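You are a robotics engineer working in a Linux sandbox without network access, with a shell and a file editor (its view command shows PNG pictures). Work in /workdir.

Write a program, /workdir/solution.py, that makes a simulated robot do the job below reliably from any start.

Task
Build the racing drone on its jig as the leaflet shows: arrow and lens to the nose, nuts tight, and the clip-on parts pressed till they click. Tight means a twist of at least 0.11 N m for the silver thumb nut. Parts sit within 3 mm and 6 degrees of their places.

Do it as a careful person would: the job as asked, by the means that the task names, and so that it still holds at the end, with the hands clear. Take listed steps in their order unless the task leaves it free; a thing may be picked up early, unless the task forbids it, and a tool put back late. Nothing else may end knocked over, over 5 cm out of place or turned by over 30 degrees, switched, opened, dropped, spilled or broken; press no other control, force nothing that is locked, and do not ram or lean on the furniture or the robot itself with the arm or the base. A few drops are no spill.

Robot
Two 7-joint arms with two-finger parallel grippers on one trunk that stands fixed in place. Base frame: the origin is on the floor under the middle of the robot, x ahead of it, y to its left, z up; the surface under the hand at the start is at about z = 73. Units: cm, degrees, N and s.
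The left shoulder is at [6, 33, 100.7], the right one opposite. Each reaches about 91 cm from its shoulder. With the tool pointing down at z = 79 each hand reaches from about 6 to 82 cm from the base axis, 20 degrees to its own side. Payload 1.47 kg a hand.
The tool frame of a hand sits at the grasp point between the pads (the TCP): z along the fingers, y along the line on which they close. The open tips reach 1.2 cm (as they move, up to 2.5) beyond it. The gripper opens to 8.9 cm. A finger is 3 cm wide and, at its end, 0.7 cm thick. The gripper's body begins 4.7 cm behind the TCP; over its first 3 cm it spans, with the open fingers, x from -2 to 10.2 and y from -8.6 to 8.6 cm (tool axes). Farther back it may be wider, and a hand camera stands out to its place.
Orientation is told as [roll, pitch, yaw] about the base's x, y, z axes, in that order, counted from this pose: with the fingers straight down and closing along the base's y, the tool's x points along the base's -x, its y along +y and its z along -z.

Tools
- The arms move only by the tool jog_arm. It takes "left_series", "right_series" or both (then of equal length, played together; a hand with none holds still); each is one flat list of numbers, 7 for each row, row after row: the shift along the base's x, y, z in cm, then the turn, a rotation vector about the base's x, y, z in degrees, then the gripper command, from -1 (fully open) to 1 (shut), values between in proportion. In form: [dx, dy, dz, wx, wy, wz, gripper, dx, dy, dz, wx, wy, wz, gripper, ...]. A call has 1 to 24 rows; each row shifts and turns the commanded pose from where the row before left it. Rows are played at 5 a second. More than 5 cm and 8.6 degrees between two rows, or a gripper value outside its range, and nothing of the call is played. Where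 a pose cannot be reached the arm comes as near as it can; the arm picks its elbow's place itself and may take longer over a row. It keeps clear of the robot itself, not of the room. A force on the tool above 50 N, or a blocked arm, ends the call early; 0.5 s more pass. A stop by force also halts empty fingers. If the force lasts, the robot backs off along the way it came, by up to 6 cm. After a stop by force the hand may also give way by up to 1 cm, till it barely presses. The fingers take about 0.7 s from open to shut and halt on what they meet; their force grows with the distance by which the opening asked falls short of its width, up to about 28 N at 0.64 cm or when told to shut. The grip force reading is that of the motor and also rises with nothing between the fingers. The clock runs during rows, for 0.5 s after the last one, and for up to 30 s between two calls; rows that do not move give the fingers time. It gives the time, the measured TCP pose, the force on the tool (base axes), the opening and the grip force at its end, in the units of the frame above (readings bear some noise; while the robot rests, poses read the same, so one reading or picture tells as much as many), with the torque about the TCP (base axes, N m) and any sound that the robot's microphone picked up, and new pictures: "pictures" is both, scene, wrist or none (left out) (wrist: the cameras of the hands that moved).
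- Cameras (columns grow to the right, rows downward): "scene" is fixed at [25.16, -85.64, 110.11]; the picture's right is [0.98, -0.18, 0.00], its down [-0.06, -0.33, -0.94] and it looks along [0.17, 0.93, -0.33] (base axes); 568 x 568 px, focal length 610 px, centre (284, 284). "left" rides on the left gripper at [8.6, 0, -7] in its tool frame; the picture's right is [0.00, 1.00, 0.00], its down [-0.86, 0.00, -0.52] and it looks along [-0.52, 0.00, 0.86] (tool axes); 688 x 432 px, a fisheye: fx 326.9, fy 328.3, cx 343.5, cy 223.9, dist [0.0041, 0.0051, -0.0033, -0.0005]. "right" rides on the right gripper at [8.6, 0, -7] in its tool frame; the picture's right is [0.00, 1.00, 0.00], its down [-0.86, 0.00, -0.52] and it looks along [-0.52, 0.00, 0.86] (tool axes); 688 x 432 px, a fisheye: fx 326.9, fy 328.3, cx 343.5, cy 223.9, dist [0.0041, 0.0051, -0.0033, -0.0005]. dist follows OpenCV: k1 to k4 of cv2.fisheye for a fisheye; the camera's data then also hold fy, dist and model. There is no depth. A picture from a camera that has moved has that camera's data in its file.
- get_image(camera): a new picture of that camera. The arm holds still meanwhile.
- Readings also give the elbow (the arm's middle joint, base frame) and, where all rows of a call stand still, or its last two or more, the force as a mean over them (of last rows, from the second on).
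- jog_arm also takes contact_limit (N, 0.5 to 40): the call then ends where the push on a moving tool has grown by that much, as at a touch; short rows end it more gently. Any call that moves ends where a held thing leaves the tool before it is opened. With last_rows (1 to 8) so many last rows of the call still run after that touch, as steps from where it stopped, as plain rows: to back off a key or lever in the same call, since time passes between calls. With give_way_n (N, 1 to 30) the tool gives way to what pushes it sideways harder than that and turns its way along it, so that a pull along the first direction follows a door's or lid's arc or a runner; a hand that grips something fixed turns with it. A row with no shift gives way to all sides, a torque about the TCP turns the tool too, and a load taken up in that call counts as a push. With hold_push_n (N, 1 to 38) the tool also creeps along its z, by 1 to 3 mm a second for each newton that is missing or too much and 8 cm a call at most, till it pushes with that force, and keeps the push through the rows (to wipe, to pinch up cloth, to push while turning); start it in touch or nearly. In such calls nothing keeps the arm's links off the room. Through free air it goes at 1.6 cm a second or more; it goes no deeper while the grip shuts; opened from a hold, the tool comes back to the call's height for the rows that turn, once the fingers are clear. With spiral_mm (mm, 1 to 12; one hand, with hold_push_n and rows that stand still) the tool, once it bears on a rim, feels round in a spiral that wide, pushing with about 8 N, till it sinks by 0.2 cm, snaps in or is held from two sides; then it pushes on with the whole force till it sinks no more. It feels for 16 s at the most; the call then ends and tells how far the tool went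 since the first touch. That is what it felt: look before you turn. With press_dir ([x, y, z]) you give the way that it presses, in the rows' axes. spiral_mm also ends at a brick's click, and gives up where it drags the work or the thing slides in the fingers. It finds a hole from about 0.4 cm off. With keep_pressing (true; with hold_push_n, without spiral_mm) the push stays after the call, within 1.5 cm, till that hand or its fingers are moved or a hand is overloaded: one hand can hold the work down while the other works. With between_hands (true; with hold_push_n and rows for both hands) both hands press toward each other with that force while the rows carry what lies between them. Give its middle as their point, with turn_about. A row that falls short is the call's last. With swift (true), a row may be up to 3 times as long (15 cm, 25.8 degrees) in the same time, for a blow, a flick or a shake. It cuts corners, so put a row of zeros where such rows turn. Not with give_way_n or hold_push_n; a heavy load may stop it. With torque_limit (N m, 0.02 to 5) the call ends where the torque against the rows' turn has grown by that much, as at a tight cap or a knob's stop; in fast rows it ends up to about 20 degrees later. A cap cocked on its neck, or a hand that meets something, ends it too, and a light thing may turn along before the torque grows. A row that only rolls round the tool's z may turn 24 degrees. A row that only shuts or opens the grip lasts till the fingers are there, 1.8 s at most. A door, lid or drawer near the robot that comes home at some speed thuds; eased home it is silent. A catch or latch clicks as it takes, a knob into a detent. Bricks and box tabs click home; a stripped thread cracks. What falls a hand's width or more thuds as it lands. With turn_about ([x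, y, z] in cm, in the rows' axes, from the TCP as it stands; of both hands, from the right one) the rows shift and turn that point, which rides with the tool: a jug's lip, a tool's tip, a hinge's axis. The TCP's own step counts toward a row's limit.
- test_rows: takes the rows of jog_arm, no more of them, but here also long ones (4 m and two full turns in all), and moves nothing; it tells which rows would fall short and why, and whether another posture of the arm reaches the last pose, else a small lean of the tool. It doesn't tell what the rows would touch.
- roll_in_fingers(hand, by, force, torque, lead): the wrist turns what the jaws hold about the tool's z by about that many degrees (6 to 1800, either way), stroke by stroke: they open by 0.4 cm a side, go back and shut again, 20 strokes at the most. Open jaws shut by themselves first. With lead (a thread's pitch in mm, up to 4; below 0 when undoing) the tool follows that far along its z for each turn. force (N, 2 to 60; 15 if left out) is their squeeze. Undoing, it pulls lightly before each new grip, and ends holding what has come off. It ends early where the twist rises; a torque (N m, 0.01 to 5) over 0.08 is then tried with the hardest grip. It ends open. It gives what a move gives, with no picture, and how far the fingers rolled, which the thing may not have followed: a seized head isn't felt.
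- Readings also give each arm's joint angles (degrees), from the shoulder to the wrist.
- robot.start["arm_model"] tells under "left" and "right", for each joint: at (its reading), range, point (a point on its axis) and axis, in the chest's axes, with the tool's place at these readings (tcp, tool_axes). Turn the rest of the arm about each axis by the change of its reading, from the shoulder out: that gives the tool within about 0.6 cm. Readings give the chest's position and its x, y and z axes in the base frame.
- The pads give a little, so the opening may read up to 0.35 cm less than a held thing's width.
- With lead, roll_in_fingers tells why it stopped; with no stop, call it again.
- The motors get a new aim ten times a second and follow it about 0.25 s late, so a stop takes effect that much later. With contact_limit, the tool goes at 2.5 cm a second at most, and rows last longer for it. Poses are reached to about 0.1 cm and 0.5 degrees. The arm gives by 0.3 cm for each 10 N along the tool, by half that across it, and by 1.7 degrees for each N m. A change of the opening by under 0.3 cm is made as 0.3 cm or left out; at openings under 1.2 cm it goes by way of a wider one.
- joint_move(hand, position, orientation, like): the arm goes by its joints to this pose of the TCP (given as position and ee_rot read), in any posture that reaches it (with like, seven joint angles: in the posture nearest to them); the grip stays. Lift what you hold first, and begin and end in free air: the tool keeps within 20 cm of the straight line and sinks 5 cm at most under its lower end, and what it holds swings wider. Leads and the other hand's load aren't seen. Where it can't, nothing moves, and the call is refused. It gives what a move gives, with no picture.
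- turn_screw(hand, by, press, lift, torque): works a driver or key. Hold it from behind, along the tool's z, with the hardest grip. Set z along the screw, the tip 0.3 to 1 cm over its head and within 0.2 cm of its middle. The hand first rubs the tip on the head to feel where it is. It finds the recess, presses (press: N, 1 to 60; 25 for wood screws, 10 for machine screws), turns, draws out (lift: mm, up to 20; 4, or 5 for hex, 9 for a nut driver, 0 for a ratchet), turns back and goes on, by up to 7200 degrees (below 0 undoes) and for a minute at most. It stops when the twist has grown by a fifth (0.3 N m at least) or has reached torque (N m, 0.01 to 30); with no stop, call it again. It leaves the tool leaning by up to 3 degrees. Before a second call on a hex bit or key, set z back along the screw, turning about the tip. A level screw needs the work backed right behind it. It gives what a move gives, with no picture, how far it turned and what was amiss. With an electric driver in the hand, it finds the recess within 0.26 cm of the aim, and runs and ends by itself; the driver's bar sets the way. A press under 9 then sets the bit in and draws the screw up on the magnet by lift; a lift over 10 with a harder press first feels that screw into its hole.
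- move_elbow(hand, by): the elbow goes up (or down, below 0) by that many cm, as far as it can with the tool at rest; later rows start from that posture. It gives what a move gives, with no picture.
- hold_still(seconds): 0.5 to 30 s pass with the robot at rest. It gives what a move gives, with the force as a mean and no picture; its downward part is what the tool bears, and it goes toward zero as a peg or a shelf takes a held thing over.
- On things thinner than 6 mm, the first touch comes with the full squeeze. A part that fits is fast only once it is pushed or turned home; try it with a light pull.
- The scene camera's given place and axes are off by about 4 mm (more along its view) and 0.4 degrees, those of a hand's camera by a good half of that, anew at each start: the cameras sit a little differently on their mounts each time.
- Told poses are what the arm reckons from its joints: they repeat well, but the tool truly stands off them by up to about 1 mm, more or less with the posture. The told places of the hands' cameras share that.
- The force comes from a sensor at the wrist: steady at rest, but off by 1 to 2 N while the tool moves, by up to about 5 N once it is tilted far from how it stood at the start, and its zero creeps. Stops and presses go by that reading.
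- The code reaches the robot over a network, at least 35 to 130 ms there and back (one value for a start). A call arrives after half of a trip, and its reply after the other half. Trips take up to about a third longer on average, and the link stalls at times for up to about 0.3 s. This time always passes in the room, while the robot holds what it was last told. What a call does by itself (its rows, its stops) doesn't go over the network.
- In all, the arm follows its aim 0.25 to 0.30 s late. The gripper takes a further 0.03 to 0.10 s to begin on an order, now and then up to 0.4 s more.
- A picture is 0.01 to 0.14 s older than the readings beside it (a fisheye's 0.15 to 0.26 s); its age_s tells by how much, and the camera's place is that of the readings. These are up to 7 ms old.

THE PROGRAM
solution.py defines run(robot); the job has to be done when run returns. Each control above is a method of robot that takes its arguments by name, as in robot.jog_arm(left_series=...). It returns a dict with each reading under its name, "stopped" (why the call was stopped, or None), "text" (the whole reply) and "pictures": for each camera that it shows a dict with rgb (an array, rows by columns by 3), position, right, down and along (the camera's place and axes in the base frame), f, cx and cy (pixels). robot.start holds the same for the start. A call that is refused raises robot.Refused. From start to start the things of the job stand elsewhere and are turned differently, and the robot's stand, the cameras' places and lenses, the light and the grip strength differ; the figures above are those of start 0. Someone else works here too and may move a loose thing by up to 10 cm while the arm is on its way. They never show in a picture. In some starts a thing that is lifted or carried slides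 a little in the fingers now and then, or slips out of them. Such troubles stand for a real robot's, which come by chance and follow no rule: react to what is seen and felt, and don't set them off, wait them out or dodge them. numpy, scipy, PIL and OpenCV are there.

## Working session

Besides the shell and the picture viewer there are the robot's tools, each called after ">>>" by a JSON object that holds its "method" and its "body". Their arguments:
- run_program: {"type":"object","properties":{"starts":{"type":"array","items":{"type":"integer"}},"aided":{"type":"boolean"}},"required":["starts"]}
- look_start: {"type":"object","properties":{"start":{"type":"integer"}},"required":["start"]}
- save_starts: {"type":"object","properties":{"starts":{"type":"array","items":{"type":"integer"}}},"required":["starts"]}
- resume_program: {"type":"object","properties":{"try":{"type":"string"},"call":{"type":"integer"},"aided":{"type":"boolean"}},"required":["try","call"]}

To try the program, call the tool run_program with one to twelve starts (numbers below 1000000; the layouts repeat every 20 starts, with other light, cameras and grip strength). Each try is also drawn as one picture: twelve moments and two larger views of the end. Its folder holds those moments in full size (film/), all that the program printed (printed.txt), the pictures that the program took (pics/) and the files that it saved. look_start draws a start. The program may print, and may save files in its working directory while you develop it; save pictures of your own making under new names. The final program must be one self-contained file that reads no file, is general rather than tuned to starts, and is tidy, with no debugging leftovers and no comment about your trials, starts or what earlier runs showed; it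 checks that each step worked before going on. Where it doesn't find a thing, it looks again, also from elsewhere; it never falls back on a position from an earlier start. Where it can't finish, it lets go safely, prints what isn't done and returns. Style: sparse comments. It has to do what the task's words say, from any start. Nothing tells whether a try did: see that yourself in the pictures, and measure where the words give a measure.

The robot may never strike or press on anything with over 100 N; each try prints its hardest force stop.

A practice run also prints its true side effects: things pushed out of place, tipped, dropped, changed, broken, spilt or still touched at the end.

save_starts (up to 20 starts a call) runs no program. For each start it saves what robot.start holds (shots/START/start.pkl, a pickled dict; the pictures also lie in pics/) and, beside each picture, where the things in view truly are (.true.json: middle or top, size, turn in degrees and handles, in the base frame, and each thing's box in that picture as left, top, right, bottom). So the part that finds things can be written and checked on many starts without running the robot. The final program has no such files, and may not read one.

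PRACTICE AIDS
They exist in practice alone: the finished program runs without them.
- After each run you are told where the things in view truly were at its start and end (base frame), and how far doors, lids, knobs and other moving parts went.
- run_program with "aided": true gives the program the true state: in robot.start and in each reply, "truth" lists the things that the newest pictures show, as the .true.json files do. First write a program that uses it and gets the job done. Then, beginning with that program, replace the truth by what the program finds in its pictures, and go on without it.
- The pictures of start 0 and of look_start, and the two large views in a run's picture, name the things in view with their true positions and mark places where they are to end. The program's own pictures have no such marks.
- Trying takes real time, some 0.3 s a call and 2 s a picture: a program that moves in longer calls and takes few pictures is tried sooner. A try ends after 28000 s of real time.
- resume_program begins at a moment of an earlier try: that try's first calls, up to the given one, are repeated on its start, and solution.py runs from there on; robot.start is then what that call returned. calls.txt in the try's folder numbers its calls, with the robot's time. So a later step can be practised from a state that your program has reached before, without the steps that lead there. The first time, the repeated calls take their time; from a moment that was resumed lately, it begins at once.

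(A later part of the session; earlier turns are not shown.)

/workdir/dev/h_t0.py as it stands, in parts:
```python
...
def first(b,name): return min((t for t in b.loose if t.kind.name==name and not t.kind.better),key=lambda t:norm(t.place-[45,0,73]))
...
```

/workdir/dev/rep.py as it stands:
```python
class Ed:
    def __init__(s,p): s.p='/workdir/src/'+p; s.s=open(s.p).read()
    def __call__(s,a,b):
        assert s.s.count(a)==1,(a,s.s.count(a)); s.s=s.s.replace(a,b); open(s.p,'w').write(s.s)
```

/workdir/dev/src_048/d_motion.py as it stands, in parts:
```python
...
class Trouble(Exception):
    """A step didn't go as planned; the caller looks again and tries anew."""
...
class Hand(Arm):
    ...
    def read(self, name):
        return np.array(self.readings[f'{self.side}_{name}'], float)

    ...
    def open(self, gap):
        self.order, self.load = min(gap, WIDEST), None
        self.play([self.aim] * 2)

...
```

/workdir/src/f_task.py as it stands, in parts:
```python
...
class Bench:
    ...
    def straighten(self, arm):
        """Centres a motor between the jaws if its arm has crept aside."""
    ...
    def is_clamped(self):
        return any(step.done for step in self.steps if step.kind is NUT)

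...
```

>>> {"method": "resume_program", "body": {"try": "048_start146", "call": 454}}

```text
start 146: the program ran to its end; ended at 1488 s after 23 calls; force stops 0; side effects: none; picture: runs/051_start146/film.png
truly, at the start (base frame, cm): red motor arm middle [45.7, 20.5, 74.5], turned -176.0 degrees; blue motor arm middle [26.7, -14.5, 74.5], turned 70.0 degrees; red motor arm middle [33.4, 25.5, 74.5], turned 54.0 degrees; blue motor arm middle [35.3, -18.3, 74.5], turned -71.0 degrees; gold clamp plate middle [57.2, 29.1, 74.3], turned -76.0 degrees; green speed board middle [25.2, 18.3, 73.4], turned 180.0 degrees; purple flight board middle [59.3, 13.5, 73.4], turned 87.0 degrees; drone top deck middle [51.0, -16.6, 74.7], turned 78.0 degrees; orange camera pod middle [26.5, 7.7, 74.3], turned 49.0 degrees; green antenna mount middle [45.1, -9.2, 73.9], turned 175.0 degrees; silver thumb nut middle [28.0, 0.6, 73.6], turned 143.0 degrees; silver thumb nut middle [67.6, -18.6, 73.6], turned -13.0 degrees; silver thumb nut middle [31.8, 13.6, 73.6], turned -127.0 degrees; silver thumb nut middle [66.3, -14.5, 73.6], turned -141.0 degrees; yellow clip-in battery middle [56.8, -6.4, 74.6], turned -120.0 degrees; red quick-release propeller middle [29.8, 41.1, 73.8], turned -98.0 degrees
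truly, at the end (base frame, cm): red motor arm middle [48.5, 3.0, 76.2], turned -45.0 degrees; blue motor arm middle [48.4, 13.1, 76.2], turned 47.0 degrees; red motor arm middle [38.6, 13.0, 76.3], turned 135.0 degrees; blue motor arm middle [38.5, 3.1, 76.2], turned -135.0 degrees; gold clamp plate middle [43.6, 7.9, 75.4], turned -90.0 degrees; green speed board middle [43.6, 8.0, 76.0], turned 90.0 degrees; purple flight board middle [43.6, 8.0, 76.8], turned -90.0 degrees; drone top deck middle [43.6, 8.0, 77.3], turned 90.0 degrees; orange camera pod middle [37.2, 8.0, 76.1], turned -90.0 degrees; green antenna mount middle [49.3, 8.0, 77.7], turned 90.0 degrees; silver thumb nut middle [46.2, 5.3, 79.3], turned 139.0 degrees; silver thumb nut middle [46.2, 10.7, 79.3], turned -20.0 degrees; silver thumb nut middle [40.8, 5.3, 79.3], turned -159.0 degrees; silver thumb nut middle [40.8, 10.7, 79.3], turned 174.0 degrees; yellow clip-in battery middle [56.8, -6.4, 74.6], turned -120.0 degrees; red quick-release propeller middle [29.8, 41.1, 73.8], turned -98.0 degrees
```

```bash
cd /workdir && cut -c1-190 $(ls -d runs/*_start146 | tail -1)/log.txt | grep -v "gap 8.88"
```

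```text
440 pic 0
# jig sup 0.87 [ 0.01  0.02  0.01  0.01  0.01 -0.1 ]
# host sup 0.51 [ 0.02  0.05 -0.    0.    0.08  3.1 ]
# skew 2 left 0.46
441 left jog_arm {'left_series': 5, 'contact_limit': 8} -> [51.42 15.93 80.68] [   0.1   -0.1 -135. ] F[0.  0.2 0.3] M[-0.02  0.01  0.01] gap 4.44 
442 left jog_arm {'left_series': 5, 'contact_limit': 5} -> [51.48 15.91 78.44] [   0.    -0.1 -135. ] F[0.4 0.  0.1] M[0.01 0.07 0.01] gap 4.44 
443 left jog_arm {'left_series': 3, 'contact_limit': 8} -> [51.5  15.9  78.48] [   0.1   -0.1 -135. ] F[0.4 0.2 0. ] M[-0.01  0.06  0.01] gap 4.44 
444 left jog_arm {'left_series': 3, 'contact_limit': 8} -> [51.41 15.93 78.51] [   0.1   -0.1 -135. ] F[0.2 0.  0.2] M[0.02 0.04 0.01] gap 4.44 
445 left jog_arm {'left_series': 2} -> [51.26 16.17 78.44] [  -0.2   -0.1 -134.9] F[-3.2  3.6  1.9] M[0.06 0.11 0.01] gap 2.79 
446 left jog_arm {'left_series': 2} -> [51.25 16.18 78.44] [  -0.2   -0.1 -134.9] F[0.3 0.  0.1] M[0.02 0.04 0.  ] gap 3.36 
447 left jog_arm {'left_series': 5} -> [51.41 15.95 85.98] [   0.    -0.1 -135.3] F[-0.3  0.   0. ] M[ 0.01 -0.03  0.01] gap 3.36 
448 left jog_arm {'left_series': 2} -> [51.41 15.95 85.97] [   0.    -0.1 -135.3] F[-0.2  0.1  0. ] M[ 0.   -0.02  0.01] gap 8.85 
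449 left jog_arm {'left_series': 2} -> [51.4  15.97 88.26] [   0.     0.  -135.3] F[ 0.   0.1 -0.1] M[0.01 0.   0.  ] gap 8.85 
450 left joint_move {} -> [51.55 16.01 88.25] [  -0.1   -0.1 -135.3] F[-0.1  0.1  0.1] M[ 0.   -0.01  0.  ] gap 8.85 
451 pic 1
# jig sup 0.84 [-0.03 -0.02  0.03  0.    0.02 -0.01]
# host sup 0.55 [-0.03 -0.    0.    0.   -0.01  2.2 ]
# skew 2 left 0.28
452 left jog_arm {'left_series': 5, 'contact_limit': 8} -> [51.48 15.96 80.72] [   0.    -0.1 -135.1] F[-0.2  0.   0.3] M[ 0.01 -0.01  0.  ] gap 4.47 
453 left jog_arm {'left_series': 5, 'contact_limit': 5} -> [51.47 15.98 78.47] [   0.    -0.1 -135.1] F[-0.1  0.   0.4] M[0.01 0.   0.01] gap 4.47 
454 left jog_arm {'left_series': 3, 'contact_limit': 8} -> [51.48 15.98 78.51] [   0.     0.  -135.1] F[-0.1  0.1  0.4] M[ 0.01 -0.01  0.01] gap 4.47 
455 left jog_arm {'left_series': 2} -> [51.29 16.16 78.48] [  -0.4   -0.1 -135. ] F[-4.2  3.3  2.5] M[0.11 0.1  0.01] gap 2.79 
456 left jog_arm {'left_series': 2} -> [51.28 16.17 78.49] [  -0.4   -0.1 -135. ] F[ 0.  -0.1  0.3] M[0.04 0.   0.01] gap 3.36 
457 left jog_arm {'left_series': 5} -> [51.44 16.   86.  ] [   0.1    0.  -135. ] F[0.4 0.2 0.1] M[0.   0.06 0.  ] gap 3.36 
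```

```bash
cd /workdir && python - <<'E'
exec(open('/workdir/dev/rep.py').read())
r=Ed('f_task.py')
r('''        """Tightens a nut that is on its thread. The arms have play until the first is tight, so they are set first."""
        if not self.is_clamped():
            for arm in self.built[:4]:
                self.straighten(arm)
''','''        """Tightens a nut that is on its thread. The arms creep as the first is turned, and then they are clamped one
        by one, so they are set straight just before and after it gets tight."""
        arms = [] if self.is_clamped() else self.built[:4]
        for arm in arms:
            self.straighten(arm)
''')
r('''            raise Trouble("the nut won't get tight")
''','''            raise Trouble("the nut won't get tight")
        for arm in arms[1:]:
            self.straighten(arm)
''')
E
python dev/build.py h_base.py h_e2.py; cp -r src dev/src_052
```

```text
2081 lines
```

>>> {"method": "run_program", "body": {"starts": [134,135,136,137,138,139,140,141,142,143]}}

```text
start 134: the program ran to its end; ended at 1540 s after 528 calls; force stops 0; side effects: none; picture: runs/052_start134/film.png
truly, at the start (base frame, cm): red motor arm middle [29.6, 25.4, 74.5], turned -91.0 degrees; blue motor arm middle [24.2, -11.5, 74.5], turned 99.0 degrees; red motor arm middle [38.9, 26.6, 74.5], turned 147.0 degrees; blue motor arm middle [33.7, -12.8, 74.5], turned -90.0 degrees; gold clamp plate middle [50.3, 31.5, 74.3], turned -89.0 degrees; green speed board middle [53.5, 22.6, 73.4], turned -160.0 degrees; purple flight board middle [27.1, 9.2, 73.4], turned 119.0 degrees; drone top deck middle [50.3, -16.2, 74.7], turned -4.0 degrees; orange camera pod middle [25.8, -2.1, 74.3], turned -94.0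 degrees; green antenna mount middle [40.0, -21.0, 73.9], turned -39.0 degrees; silver thumb nut middle [43.2, -10.6, 73.6], turned 66.0 degrees; silver thumb nut middle [45.7, 19.8, 73.6], turned -9.0 degrees; silver thumb nut middle [54.5, -6.6, 73.6], turned 77.0 degrees; silver thumb nut middle [30.6, 2.5, 73.6], turned 136.0 degrees; yellow clip-in battery middle [57.6, 14.4, 74.6], turned 14.0 degrees; red quick-release propeller middle [36.5, 42.6, 73.8], turned -126.0 degrees
truly, at the end (base frame, cm): red motor arm middle [38.6, 13.0, 76.2], turned 135.0 degrees; blue motor arm middle [48.4, 13.1, 76.2], turned 46.0 degrees; red motor arm middle [48.4, 3.0, 76.2], turned -45.0 degrees; blue motor arm middle [38.4, 3.1, 76.2], turned -136.0 degrees; gold clamp plate middle [43.5, 8.0, 75.4], turned -90.0 degrees; green speed board middle [43.5, 8.0, 76.0], turned -90.0 degrees; purple flight board middle [43.5, 8.0, 76.8], turned -90.0 degrees; drone top deck middle [43.5, 8.0, 77.3], turned -91.0 degrees; orange camera pod middle [37.2, 8.0, 76.1], turned -90.0 degrees; green antenna mount middle [49.3, 8.0, 77.7], turned 89.0 degrees; silver thumb nut middle [40.8, 10.7, 79.3], turned 60.0 degrees; silver thumb nut middle [40.8, 5.3, 79.3], turned -66.0 degrees; silver thumb nut middle [46.2, 10.7, 79.3], turned 80.0 degrees; silver thumb nut middle [46.2, 5.3, 79.3], turned 86.0 degrees; yellow clip-in battery middle [43.5, 8.0, 80.3], turned 89.0 degrees; red quick-release propeller middle [51.3, 1.2, 77.9], turned 175.0 degrees
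the grip on the red propeller is amiss
The drone is built.

start 135: the program ran to its end; ended at 1647 s after 572 calls; force stops 0; side effects: none; picture: runs/052_start135/film.png
truly, at the start (base frame, cm): red motor arm middle [43.9, 25.2, 74.5], turned -86.0 degrees; blue motor arm middle [45.1, -4.4, 74.5], turned 72.0 degrees; red motor arm middle [58.6, 30.9, 74.5], turned -139.0 degrees; blue motor arm middle [48.0, -17.9, 74.5], turned 139.0 degrees; gold clamp plate middle [72.7, 31.0, 74.3], turned -70.0 degrees; green speed board middle [63.6, 39.7, 73.4], turned 14.0 degrees; purple flight board middle [66.3, 50.9, 73.4], turned -38.0 degrees; drone top deck middle [66.7, -11.5, 74.7], turned 78.0 degrees; orange camera pod middle [55.6, 21.9, 74.3], turned 113.0 degrees; green antenna mount middle [48.3, 15.9, 73.9], turned -157.0 degrees; silver thumb nut middle [82.8, -18.2, 73.6], turned 130.0 degrees; silver thumb nut middle [46.3, 4.7, 73.6], turned 104.0 degrees; silver thumb nut middle [70.4, -24.5, 73.6], turned -62.0 degrees; silver thumb nut middle [67.9, -4.2, 73.6], turned 168.0 degrees; yellow clip-in battery middle [70.9, 21.0, 74.6], turned 94.0 degrees; red quick-release propeller middle [51.2, 54.1, 73.8], turned 46.0 degrees
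truly, at the end (base frame, cm): red motor arm middle [58.5, 13.0, 76.2], turned 136.0 degrees; blue motor arm middle [58.5, 3.0, 76.2], turned -134.0 degrees; red motor arm middle [68.4, 3.0, 76.2], turned -45.0 degrees; blue motor arm middle [68.4, 13.1, 76.2], turned 46.0 degrees; gold clamp plate middle [63.5, 8.0, 75.4], turned -90.0 degrees; green speed board middle [63.4, 8.1, 76.0], turned -90.0 degrees; purple flight board middle [63.4, 8.1, 76.8], turned -90.0 degrees; drone top deck middle [63.5, 8.0, 77.3], turned 90.0 degrees; orange camera pod middle [57.1, 8.0, 76.1], turned -90.0 degrees; green antenna mount middle [69.3, 8.1, 77.7], turned 90.0 degrees; silver thumb nut middle [66.1, 10.7, 79.3], turned 119.0 degrees; silver thumb nut middle [66.2, 5.3, 79.3], turned 69.0 degrees; silver thumb nut middle [60.7, 10.7, 79.3], turned -76.0 degrees; silver thumb nut middle [60.8, 5.3, 79.3], turned 139.0 degrees; yellow clip-in battery middle [63.5, 8.0, 80.3], turned 91.0 degrees; red quick-release propeller middle [71.6, -1.0, 77.9], turned -5.0 degrees
The drone is built.

start 136: the program ran to its end; ended at 1765 s after 626 calls; force stops 0; side effects: none; picture: runs/052_start136/film.png
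truly, at the start (base frame, cm): red motor arm middle [33.8, 35.1, 74.5], turned -95.0 degrees; blue motor arm middle [29.6, -13.4, 74.5], turned 55.0 degrees; red motor arm middle [37.9, 22.4, 74.5], turned -161.0 degrees; blue motor arm middle [37.6, -3.5, 74.5], turned -178.0 degrees; gold clamp plate middle [49.4, 26.9, 74.3], turned -102.0 degrees; green speed board middle [46.3, 38.4, 73.4], turned -57.0 degrees; purple flight board middle [55.2, 39.4, 73.4], turned -17.0 degrees; drone top deck middle [42.1, -12.4, 74.7], turned 50.0 degrees; orange camera pod middle [22.5, 9.5, 74.3], turned -40.0 degrees; green antenna mount middle [58.8, 17.1, 73.9], turned 42.0 degrees; silver thumb nut middle [28.9, 9.4, 73.6], turned 105.0 degrees; silver thumb nut middle [29.8, 5.4, 73.6], turned 61.0 degrees; silver thumb nut middle [58.4, 8.1, 73.6], turned 2.0 degrees; silver thumb nut middle [48.1, -20.6, 73.6], turned 115.0 degrees; yellow clip-in battery middle [54.4, -14.7, 74.6], turned -7.0 degrees; red quick-release propeller middle [32.8, 50.4, 73.8], turned 47.0 degrees
truly, at the end (base frame, cm): red motor arm middle [38.5, 13.0, 76.2], turned 135.0 degrees; blue motor arm middle [38.5, 3.1, 76.2], turned -135.0 degrees; red motor arm middle [48.5, 3.1, 76.2], turned -44.0 degrees; blue motor arm middle [48.4, 13.1, 76.2], turned 45.0 degrees; gold clamp plate middle [43.4, 8.1, 75.4], turned -90.0 degrees; green speed board middle [43.4, 8.0, 76.0], turned -90.0 degrees; purple flight board middle [43.4, 8.0, 76.8], turned -90.0 degrees; drone top deck middle [43.5, 8.1, 77.3], turned 90.0 degrees; orange camera pod middle [37.1, 8.0, 76.1], turned -89.0 degrees; green antenna mount middle [49.3, 8.1, 77.7], turned 0.0 degrees; silver thumb nut middle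 [46.2, 5.4, 79.3], turned 41.0 degrees; silver thumb nut middle [40.8, 5.4, 79.3], turned 29.0 degrees; silver thumb nut middle [46.2, 10.8, 79.3], turned -33.0 degrees; silver thumb nut middle [40.8, 10.8, 79.3], turned 110.0 degrees; yellow clip-in battery middle [43.5, 8.1, 80.3], turned 90.0 degrees; red quick-release propeller middle [51.1, -0.9, 77.9], turned -33.0 degrees
the blue arm slipped out of the fingers
the deck has slid in the fingers
the battery has slid in the fingers
the red propeller has slid in the fingers
The drone is built.

start 137: the program ran to its end; ended at 1650 s after 589 calls; force stops 0; side effects: none; picture: runs/052_start137/film.png
truly, at the start (base frame, cm): red motor arm middle [32.3, 30.8, 74.5], turned 89.0 degrees; blue motor arm middle [34.1, -15.0, 74.5], turned -39.0 degrees; red motor arm middle [41.8, 35.2, 74.5], turned 122.0 degrees; blue motor arm middle [48.2, -16.0, 74.5], turned 175.0 degrees; gold clamp plate middle [65.3, 29.5, 74.3], turned -77.0 degrees; green speed board middle [28.7, 51.8, 73.4], turned 98.0 degrees; purple flight board middle [55.1, 42.5, 73.4], turned -91.0 degrees; drone top deck middle [58.8, -8.1, 74.7], turned -90.0 degrees; orange camera pod middle [55.6, 29.5, 74.3], turned -117.0 degrees; green antenna mount middle [46.0, -21.3, 73.9], turned 165.0 degrees; silver thumb nut middle [39.6, 25.8, 73.6], turned 121.0 degrees; silver thumb nut middle [51.4, -8.5, 73.6], turned -120.0 degrees; silver thumb nut middle [35.0, 18.5, 73.6], turned -84.0 degrees; silver thumb nut middle [67.7, -0.5, 73.6], turned 66.0 degrees; yellow clip-in battery middle [65.1, 12.9, 74.6], turned -8.0 degrees; red quick-release propeller middle [40.1, 55.0, 73.8], turned -77.0 degrees
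truly, at the end (base frame, cm): red motor arm middle [43.5, 17.9, 76.2], turned 135.0 degrees; blue motor arm middle [53.3, 18.1, 76.2], turned 47.0 degrees; red motor arm middle [53.4, 8.1, 76.2], turned -44.0 degrees; blue motor arm middle [43.5, 8.1, 76.2], turned -135.0 degrees; gold clamp plate middle [48.5, 13.1, 75.4], turned -90.0 degrees; green speed board middle [48.5, 13.0, 76.0], turned 90.0 degrees; purple flight board middle [48.5, 13.0, 76.8], turned -90.0 degrees; drone top deck middle [48.5, 13.0, 77.3], turned -90.0 degrees; orange camera pod middle [42.1, 13.0, 76.1], turned -89.0 degrees; green antenna mount middle [54.3, 13.0, 77.7], turned 180.0 degrees; silver thumb nut middle [51.2, 10.3, 79.3], turned 66.0 degrees; silver thumb nut middle [51.2, 15.7, 79.3], turned -125.0 degrees; silver thumb nut middle [45.8, 10.3, 79.3], turned -116.0 degrees; silver thumb nut middle [45.8, 15.7, 79.3], turned 30.0 degrees; yellow clip-in battery middle [48.5, 13.0, 80.3], turned -91.0 degrees; red quick-release propeller middle [55.4, 5.5, 77.9], turned -125.0 degrees
the red arm has slid in the fingers
the blue arm slipped out of the fingers
the grip on the blue propeller is amiss
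The drone is built.

start 138: the program ran to its end; ended at 1715 s after 597 calls; force stops 0; side effects: none; picture: runs/052_start138/film.png
truly, at the start (base frame, cm): red motor arm middle [39.4, 27.8, 74.5], turned 82.0 degrees; blue motor arm middle [42.5, -7.8, 74.5], turned -91.0 degrees; red motor arm middle [74.0, 22.2, 74.5], turned 115.0 degrees; blue motor arm middle [82.1, -18.9, 74.5], turned -177.0 degrees; gold clamp plate middle [61.5, 32.0, 74.3], turned -103.0 degrees; green speed board middle [74.7, 32.6, 73.4], turned 3.0 degrees; purple flight board middle [58.8, 51.6, 73.4], turned -178.0 degrees; drone top deck middle [51.6, -8.8, 74.7], turned 17.0 degrees; orange camera pod middle [39.7, 4.1, 74.3], turned -160.0 degrees; green antenna mount middle [46.2, -18.4, 73.9], turned 128.0 degrees; silver thumb nut middle [72.3, -11.6, 73.6], turned -81.0 degrees; silver thumb nut middle [63.5, -11.3, 73.6], turned 144.0 degrees; silver thumb nut middle [45.5, 19.3, 73.6], turned -35.0 degrees; silver thumb nut middle [72.3, -15.8, 73.6], turned 34.0 degrees; yellow clip-in battery middle [74.5, 2.4, 74.6], turned 106.0 degrees; red quick-release propeller middle [45.8, 53.8, 73.8], turned -46.0 degrees
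truly, at the end (base frame, cm): red motor arm middle [53.5, 18.0, 76.2], turned 135.0 degrees; blue motor arm middle [53.5, 8.1, 76.2], turned -135.0 degrees; red motor arm middle [63.5, 8.1, 76.2], turned -44.0 degrees; blue motor arm middle [63.4, 18.0, 76.2], turned 45.0 degrees; gold clamp plate middle [58.4, 13.1, 75.4], turned -90.0 degrees; green speed board middle [58.5, 13.0, 76.0], turned -90.0 degrees; purple flight board middle [58.5, 13.0, 76.8], turned -90.0 degrees; drone top deck middle [58.5, 13.0, 77.3], turned 90.0 degrees; orange camera pod middle [52.1, 13.0, 76.1], turned -90.0 degrees; green antenna mount middle [64.3, 13.0, 77.7], turned 90.0 degrees; silver thumb nut middle [61.2, 15.7, 79.3], turned -85.0 degrees; silver thumb nut middle [61.2, 10.3, 79.3], turned 150.0 degrees; silver thumb nut middle [55.8, 10.3, 79.3], turned -62.0 degrees; silver thumb nut middle [55.8, 15.7, 79.3], turned 27.0 degrees; yellow clip-in battery middle [58.5, 13.0, 80.3], turned 90.0 degrees; red quick-release propeller middle [49.4, 20.8, 77.9], turned -95.0 degrees
the nut is no longer where it was
The drone is built.

start 139: the program ran to its end; ended at 1671 s after 604 calls; force stops 0; side effects: none; picture: runs/052_start139/film.png
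truly, at the start (base frame, cm): red motor arm middle [29.4, 31.5, 74.5], turned -84.0 degrees; blue motor arm middle [33.3, -15.6, 74.5], turned -97.0 degrees; red motor arm middle [47.1, 28.2, 74.5], turned 116.0 degrees; blue motor arm middle [44.5, -24.1, 74.5], turned -93.0 degrees; gold clamp plate middle [58.9, 28.0, 74.3], turned -112.0 degrees; green speed board middle [37.5, 27.4, 73.4], turned 161.0 degrees; purple flight board middle [53.4, 18.4, 73.4], turned 1.0 degrees; drone top deck middle [56.0, -23.1, 74.7], turned 158.0 degrees; orange camera pod middle [31.9, 19.8, 74.3], turned -124.0 degrees; green antenna mount middle [44.3, 14.1, 74.0], turned 163.0 degrees; silver thumb nut middle [64.5, 13.1, 73.6], turned 31.0 degrees; silver thumb nut middle [31.4, 11.7, 73.6], turned -170.0 degrees; silver thumb nut middle [67.8, -6.0, 73.6], turned -5.0 degrees; silver thumb nut middle [63.5, -19.1, 73.6], turned 98.0 degrees; yellow clip-in battery middle [63.5, 5.1, 74.6], turned 61.0 degrees; red quick-release propeller middle [40.4, 48.2, 73.8], turned -79.0 degrees
truly, at the end (base frame, cm): red motor arm middle [53.5, -1.9, 76.2], turned -45.0 degrees; blue motor arm middle [43.6, -2.0, 76.2], turned -134.0 degrees; red motor arm middle [43.5, 7.9, 76.2], turned 135.0 degrees; blue motor arm middle [53.4, 8.1, 76.2], turned 45.0 degrees; gold clamp plate middle [48.4, 3.0, 75.4], turned -180.0 degrees; drone top deck middle [48.5, 3.0, 77.3], turned 90.0 degrees; orange camera pod middle [42.1, 3.0, 76.1], turned -90.0 degrees; green antenna mount middle [54.3, 3.0, 77.7], turned -90.0 degrees; silver thumb nut middle [45.8, 0.3, 79.3], turned -44.0 degrees; silver thumb nut middle [51.2, 0.3, 79.3], turned 121.0 degrees; silver thumb nut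 middle [51.2, 5.7, 79.3], turned -1.0 degrees; silver thumb nut middle [45.8, 5.7, 79.3], turned 93.0 degrees; yellow clip-in battery middle [48.5, 3.0, 80.3], turned 90.0 degrees; red quick-release propeller middle [39.4, 11.3, 77.9], turned -126.0 degrees; blue quick-release propeller middle [57.3, 10.7, 77.9], turned 26.0 degrees; red quick-release propeller middle [57.6, -5.3, 77.9], turned 57.0 degrees
the nut slipped out of the fingers
The drone is built.

start 140: the program ran to its end; ended at 1505 s after 506 calls; force stops 0; side effects: none; picture: runs/052_start140/film.png
truly, at the start (base frame, cm): red motor arm middle [34.0, 32.0, 74.5], turned -77.0 degrees; blue motor arm middle [38.4, -20.7, 74.5], turned 179.0 degrees; red motor arm middle [75.0, 40.7, 74.5], turned -65.0 degrees; blue motor arm middle [40.9, 0.9, 74.5], turned -178.0 degrees; gold clamp plate middle [57.9, 29.1, 74.3], turned -107.0 degrees; green speed board middle [66.2, 39.9, 73.4], turned 169.0 degrees; purple flight board middle [47.5, 30.3, 73.4], turned -33.0 degrees; drone top deck middle [44.7, -13.0, 74.7], turned -179.0 degrees; orange camera pod middle [32.7, 14.6, 74.3], turned 37.0 degrees; green antenna mount middle [32.0, 20.6, 73.9], turned -174.0 degrees; silver thumb nut middle [33.7, 9.7, 73.6], turned -15.0 degrees; silver thumb nut middle [51.8, -0.3, 73.6], turned 22.0 degrees; silver thumb nut middle [52.5, -12.0, 73.6], turned 124.0 degrees; silver thumb nut middle [64.9, -5.7, 73.6], turned 76.0 degrees; yellow clip-in battery middle [63.0, 14.2, 74.6], turned -165.0 degrees; red quick-release propeller middle [44.3, 45.9, 73.8], turned -14.0 degrees
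truly, at the end (base frame, cm): red motor arm middle [53.4, 8.0, 76.2], turned -45.0 degrees; blue motor arm middle [53.4, 18.0, 76.2], turned 45.0 degrees; red motor arm middle [43.5, 18.0, 76.2], turned 135.0 degrees; blue motor arm middle [43.5, 8.1, 76.2], turned -135.0 degrees; gold clamp plate middle [48.4, 13.1, 75.4], turned -90.0 degrees; green speed board middle [48.4, 13.1, 76.0], turned 90.0 degrees; purple flight board middle [48.4, 13.1, 76.8], turned -90.0 degrees; drone top deck middle [48.5, 13.0, 77.3], turned -90.0 degrees; orange camera pod middle [42.1, 13.0, 76.1], turned -90.0 degrees; green antenna mount middle [54.3, 13.0, 77.7], turned 0.0 degrees; silver thumb nut middle [51.2, 10.3, 79.3], turned -51.0 degrees; silver thumb nut middle [45.8, 10.3, 79.3], turned -10.0 degrees; silver thumb nut middle [45.8, 15.7, 79.3], turned 113.0 degrees; silver thumb nut middle [51.2, 15.7, 79.3], turned 68.0 degrees; yellow clip-in battery middle [48.5, 13.0, 80.3], turned -90.0 degrees; red quick-release propeller middle [55.5, 4.3, 77.9], turned -66.0 degrees
The drone is built.

start 141: the program ran to its end; ended at 1557 s after 523 calls; force stops 0; side effects: none; picture: runs/052_start141/film.png
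truly, at the start (base frame, cm): red motor arm middle [34.8, 28.9, 74.5], turned 99.0 degrees; blue motor arm middle [35.6, -9.8, 74.5], turned 92.0 degrees; red motor arm middle [42.1, 25.8, 74.5], turned 84.0 degrees; blue motor arm middle [43.8, -9.0, 74.5], turned -113.0 degrees; gold clamp plate middle [65.4, 32.6, 74.3], turned -87.0 degrees; green speed board middle [68.4, -3.1, 73.4], turned 52.0 degrees; purple flight board middle [37.4, 9.1, 73.4], turned 101.0 degrees; drone top deck middle [59.5, -14.5, 74.7], turned -142.0 degrees; orange camera pod middle [39.8, 1.8, 74.3], turned 127.0 degrees; green antenna mount middle [33.3, 18.5, 73.9], turned 46.0 degrees; silver thumb nut middle [71.6, -11.7, 73.6], turned 2.0 degrees; silver thumb nut middle [71.1, -16.4, 73.6], turned -46.0 degrees; silver thumb nut middle [33.1, 0.1, 73.6], turned -145.0 degrees; silver thumb nut middle [40.7, -20.4, 73.6], turned 3.0 degrees; yellow clip-in battery middle [70.4, 21.5, 74.6], turned 177.0 degrees; red quick-release propeller middle [38.6, 44.5, 73.8], turned -69.0 degrees
truly, at the end (base frame, cm): red motor arm middle [48.5, 13.0, 76.2], turned 135.0 degrees; blue motor arm middle [58.4, 13.1, 76.2], turned 45.0 degrees; red motor arm middle [58.5, 3.1, 76.2], turned -45.0 degrees; blue motor arm middle [48.5, 3.1, 76.2], turned -136.0 degrees; gold clamp plate middle [53.5, 8.0, 75.4], turned -90.0 degrees; green speed board middle [53.5, 8.0, 76.0], turned 90.0 degrees; purple flight board middle [53.5, 8.0, 76.8], turned -90.0 degrees; drone top deck middle [53.5, 8.0, 77.3], turned -90.0 degrees; orange camera pod middle [47.2, 8.0, 76.1], turned -90.0 degrees; green antenna mount middle [59.3, 8.0, 77.7], turned 90.0 degrees; silver thumb nut middle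 [56.2, 10.7, 79.3], turned -54.0 degrees; silver thumb nut middle [50.8, 10.7, 79.3], turned -11.0 degrees; yellow clip-in battery middle [53.5, 8.0, 80.3], turned 90.0 degrees; red quick-release propeller middle [44.5, 16.3, 77.9], turned -125.0 degrees; blue quick-release propeller middle [45.8, 1.0, 77.9], turned 116.0 degrees; red quick-release propeller middle [62.2, -0.8, 77.9], turned 25.0 degrees
The drone is built.

start 142: the program ran to its end; ended at 1615 s after 564 calls; force stops 0; side effects: none; picture: runs/052_start142/film.png
truly, at the start (base frame, cm): red motor arm middle [26.4, 17.0, 74.5], turned -64.0 degrees; blue motor arm middle [25.1, -20.7, 74.5], turned -79.0 degrees; red motor arm middle [28.5, 33.2, 74.5], turned 87.0 degrees; blue motor arm middle [34.3, -15.5, 74.5], turned -92.0 degrees; gold clamp plate middle [52.1, 26.6, 74.3], turned -68.0 degrees; green speed board middle [41.4, 29.9, 73.4], turned -108.0 degrees; purple flight board middle [35.3, 19.0, 73.4], turned -32.0 degrees; drone top deck middle [45.8, -14.9, 74.7], turned 89.0 degrees; orange camera pod middle [34.4, 36.6, 74.3], turned -15.0 degrees; green antenna mount middle [25.9, -4.1, 73.9], turned -138.0 degrees; silver thumb nut middle [35.2, -25.0, 73.6], turned -179.0 degrees; silver thumb nut middle [47.7, 15.4, 73.6], turned 157.0 degrees; silver thumb nut middle [25.4, -11.3, 73.6], turned 163.0 degrees; silver thumb nut middle [61.1, -7.8, 73.6], turned -17.0 degrees; yellow clip-in battery middle [60.4, 11.5, 74.6], turned 9.0 degrees; red quick-release propeller middle [35.6, 51.6, 73.8], turned 106.0 degrees
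truly, at the end (base frame, cm): red motor arm middle [48.4, -2.0, 76.2], turned -46.0 degrees; blue motor arm middle [48.4, 8.1, 76.2], turned 46.0 degrees; red motor arm middle [38.5, 8.0, 76.2], turned 135.0 degrees; blue motor arm middle [38.5, -1.9, 76.2], turned -135.0 degrees; gold clamp plate middle [43.6, 3.0, 75.4], turned -90.0 degrees; green speed board middle [43.5, 3.0, 76.0], turned -90.0 degrees; purple flight board middle [43.5, 3.0, 76.8], turned -90.0 degrees; drone top deck middle [43.5, 3.1, 77.3], turned 90.0 degrees; orange camera pod middle [37.2, 3.0, 76.1], turned -90.0 degrees; green antenna mount middle [49.3, 3.0, 77.7], turned 0.0 degrees; silver thumb nut middle [40.8, 5.7, 79.3], turned 179.0 degrees; silver thumb nut middle [40.8, 0.3, 79.3], turned 87.0 degrees; silver thumb nut middle [46.2, 5.7, 79.3], turned 158.0 degrees; silver thumb nut middle [46.2, 0.3, 79.3], turned -116.0 degrees; yellow clip-in battery middle [43.5, 3.1, 80.3], turned 90.0 degrees; red quick-release propeller middle [36.2, 10.1, 77.9], turned 26.0 degrees
the grip on the red arm is amiss
The drone is built.

start 143: the program ran to its end; ended at 1585 s after 559 calls; force stops 0; side effects: none; picture: runs/052_start143/film.png
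truly, at the start (base frame, cm): red motor arm middle [25.5, 0.2, 74.5], turned 89.0 degrees; blue motor arm middle [26.1, -19.0, 74.5], turned -83.0 degrees; red motor arm middle [35.0, 13.9, 74.5], turned 46.0 degrees; blue motor arm middle [34.2, -25.9, 74.5], turned -102.0 degrees; gold clamp plate middle [54.0, 19.5, 74.3], turned -91.0 degrees; green speed board middle [32.0, 26.1, 73.4], turned -60.0 degrees; purple flight board middle [66.2, 15.5, 73.4], turned -150.0 degrees; drone top deck middle [49.2, -27.2, 74.7], turned -25.0 degrees; orange camera pod middle [60.4, 3.4, 74.3], turned -82.0 degrees; green antenna mount middle [46.5, 15.2, 73.9], turned -74.0 degrees; silver thumb nut middle [57.7, -15.0, 73.6], turned 10.0 degrees; silver thumb nut middle [30.7, 2.0, 73.6], turned -157.0 degrees; silver thumb nut middle [48.8, -52.0, 73.6], turned 132.0 degrees; silver thumb nut middle [37.8, -15.3, 73.6], turned -128.0 degrees; yellow clip-in battery middle [46.9, -17.0, 74.6], turned -88.0 degrees; red quick-release propeller middle [36.5, 41.8, 73.8], turned 161.0 degrees
truly, at the end (base frame, cm): red motor arm middle [48.5, -7.0, 76.2], turned -46.0 degrees; blue motor arm middle [48.4, 3.1, 76.2], turned 45.0 degrees; red motor arm middle [38.5, 2.9, 76.2], turned 135.0 degrees; blue motor arm middle [38.5, -6.9, 76.2], turned -136.0 degrees; gold clamp plate middle [43.5, -2.0, 75.4], turned -90.0 degrees; green speed board middle [43.5, -2.0, 76.0], turned -90.0 degrees; purple flight board middle [43.5, -2.0, 76.8], turned -90.0 degrees; drone top deck middle [43.5, -2.0, 77.3], turned -90.0 degrees; orange camera pod middle [37.2, -2.0, 76.1], turned -90.0 degrees; green antenna mount middle [49.3, -2.0, 77.7], turned 0.0 degrees; silver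 thumb nut middle [46.2, 0.7, 79.3], turned 7.0 degrees; silver thumb nut middle [40.8, -4.7, 79.3], turned 173.0 degrees; silver thumb nut middle [40.8, 0.7, 79.3], turned 152.0 degrees; silver thumb nut middle [46.2, -4.7, 79.3], turned -163.0 degrees; yellow clip-in battery middle [43.5, -2.0, 80.3], turned -90.0 degrees; red quick-release propeller middle [36.4, 6.6, 77.9], turned 115.0 degrees
The drone is built.
```

```bash
cd /workdir; ls; ls dev src; wc -l src/*.py; cat dev/final.py
```

```text
__pycache__
cache
dev
pics
runs
shots
solution.py
src
start0
view
dev:
an.py
ba0.py
build.py
c0.npy
c1.py
c2.py
c3.py
c4.py
c5.py
cm.py
creep.py
d_ant.pkl
d_arm.pkl
d_batt.pkl
d_deck.pkl
d_flight.pkl
d_gold.pkl
d_nut.pkl
d_pod.pkl
d_prop.pkl
dead.py
dimfit.py
drops.py
dv.py
feas.py
final.py
fit1.pkl
fit1.py
fit2.py
geo.py
h_base.py
h_cal.py
h_e1.py
h_e2.py
h_e3.py
h_r.py
h_t.py
h_t0.py
h_t1.py
h_t3.py
h_t4.py
h_t5.py
h_t6.py
h_t7.py
ld.py
lf0.py
lf1.py
lib0.py
m1.py
m2.py
o1.py
o1.txt
o2.py
o2.txt
o3.txt
parts.py
r1.py
r2.py
rep.py
s1.py
s2.py
s3.py
s4.py
s5.py
s6.py
sheet.py
sol_023.py
sol_032.py
src_017
src_018
src_020
src_023
src_032
src_035
src_042
src_043
src_046
src_048
src_052
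st.py
sum.py
t1.py
t7.py
t8.py
u.py
v1.py
v20.py
v21.py
v22.py
v23.py
v24.py
v25.py
v26.py
v27.py
v28.py
v29.py
v30.py
v31.py
v32.py
v33.py
v34.py
v35.py
v36.py
v37.py

src:
a_core.py
b_parts.py
c_sight.py
d_motion.py
e_plan.py
f_task.py
  406 src/a_core.py
  264 src/b_parts.py
  243 src/c_sight.py
  221 src/d_motion.py
  178 src/e_plan.py
  685 src/f_task.py
 1997 total
import glob,re
s=''.join(open(f).read() for f in sorted(glob.glob('/workdir/src/*.py')))
s=s.replace("    def note(self, *args):\n        pass\n\n","")
s=re.sub(r"(?m)^ *self\.note\(.*\n","",s)
assert 'note' not in s
compile(s,'solution.py','exec'); open('/workdir/solution.py','w').write(s)
print(len(s.split('\n')),'lines; long:',[i+1 for i,l in enumerate(s.split('\n')) if len(l)>120])
```

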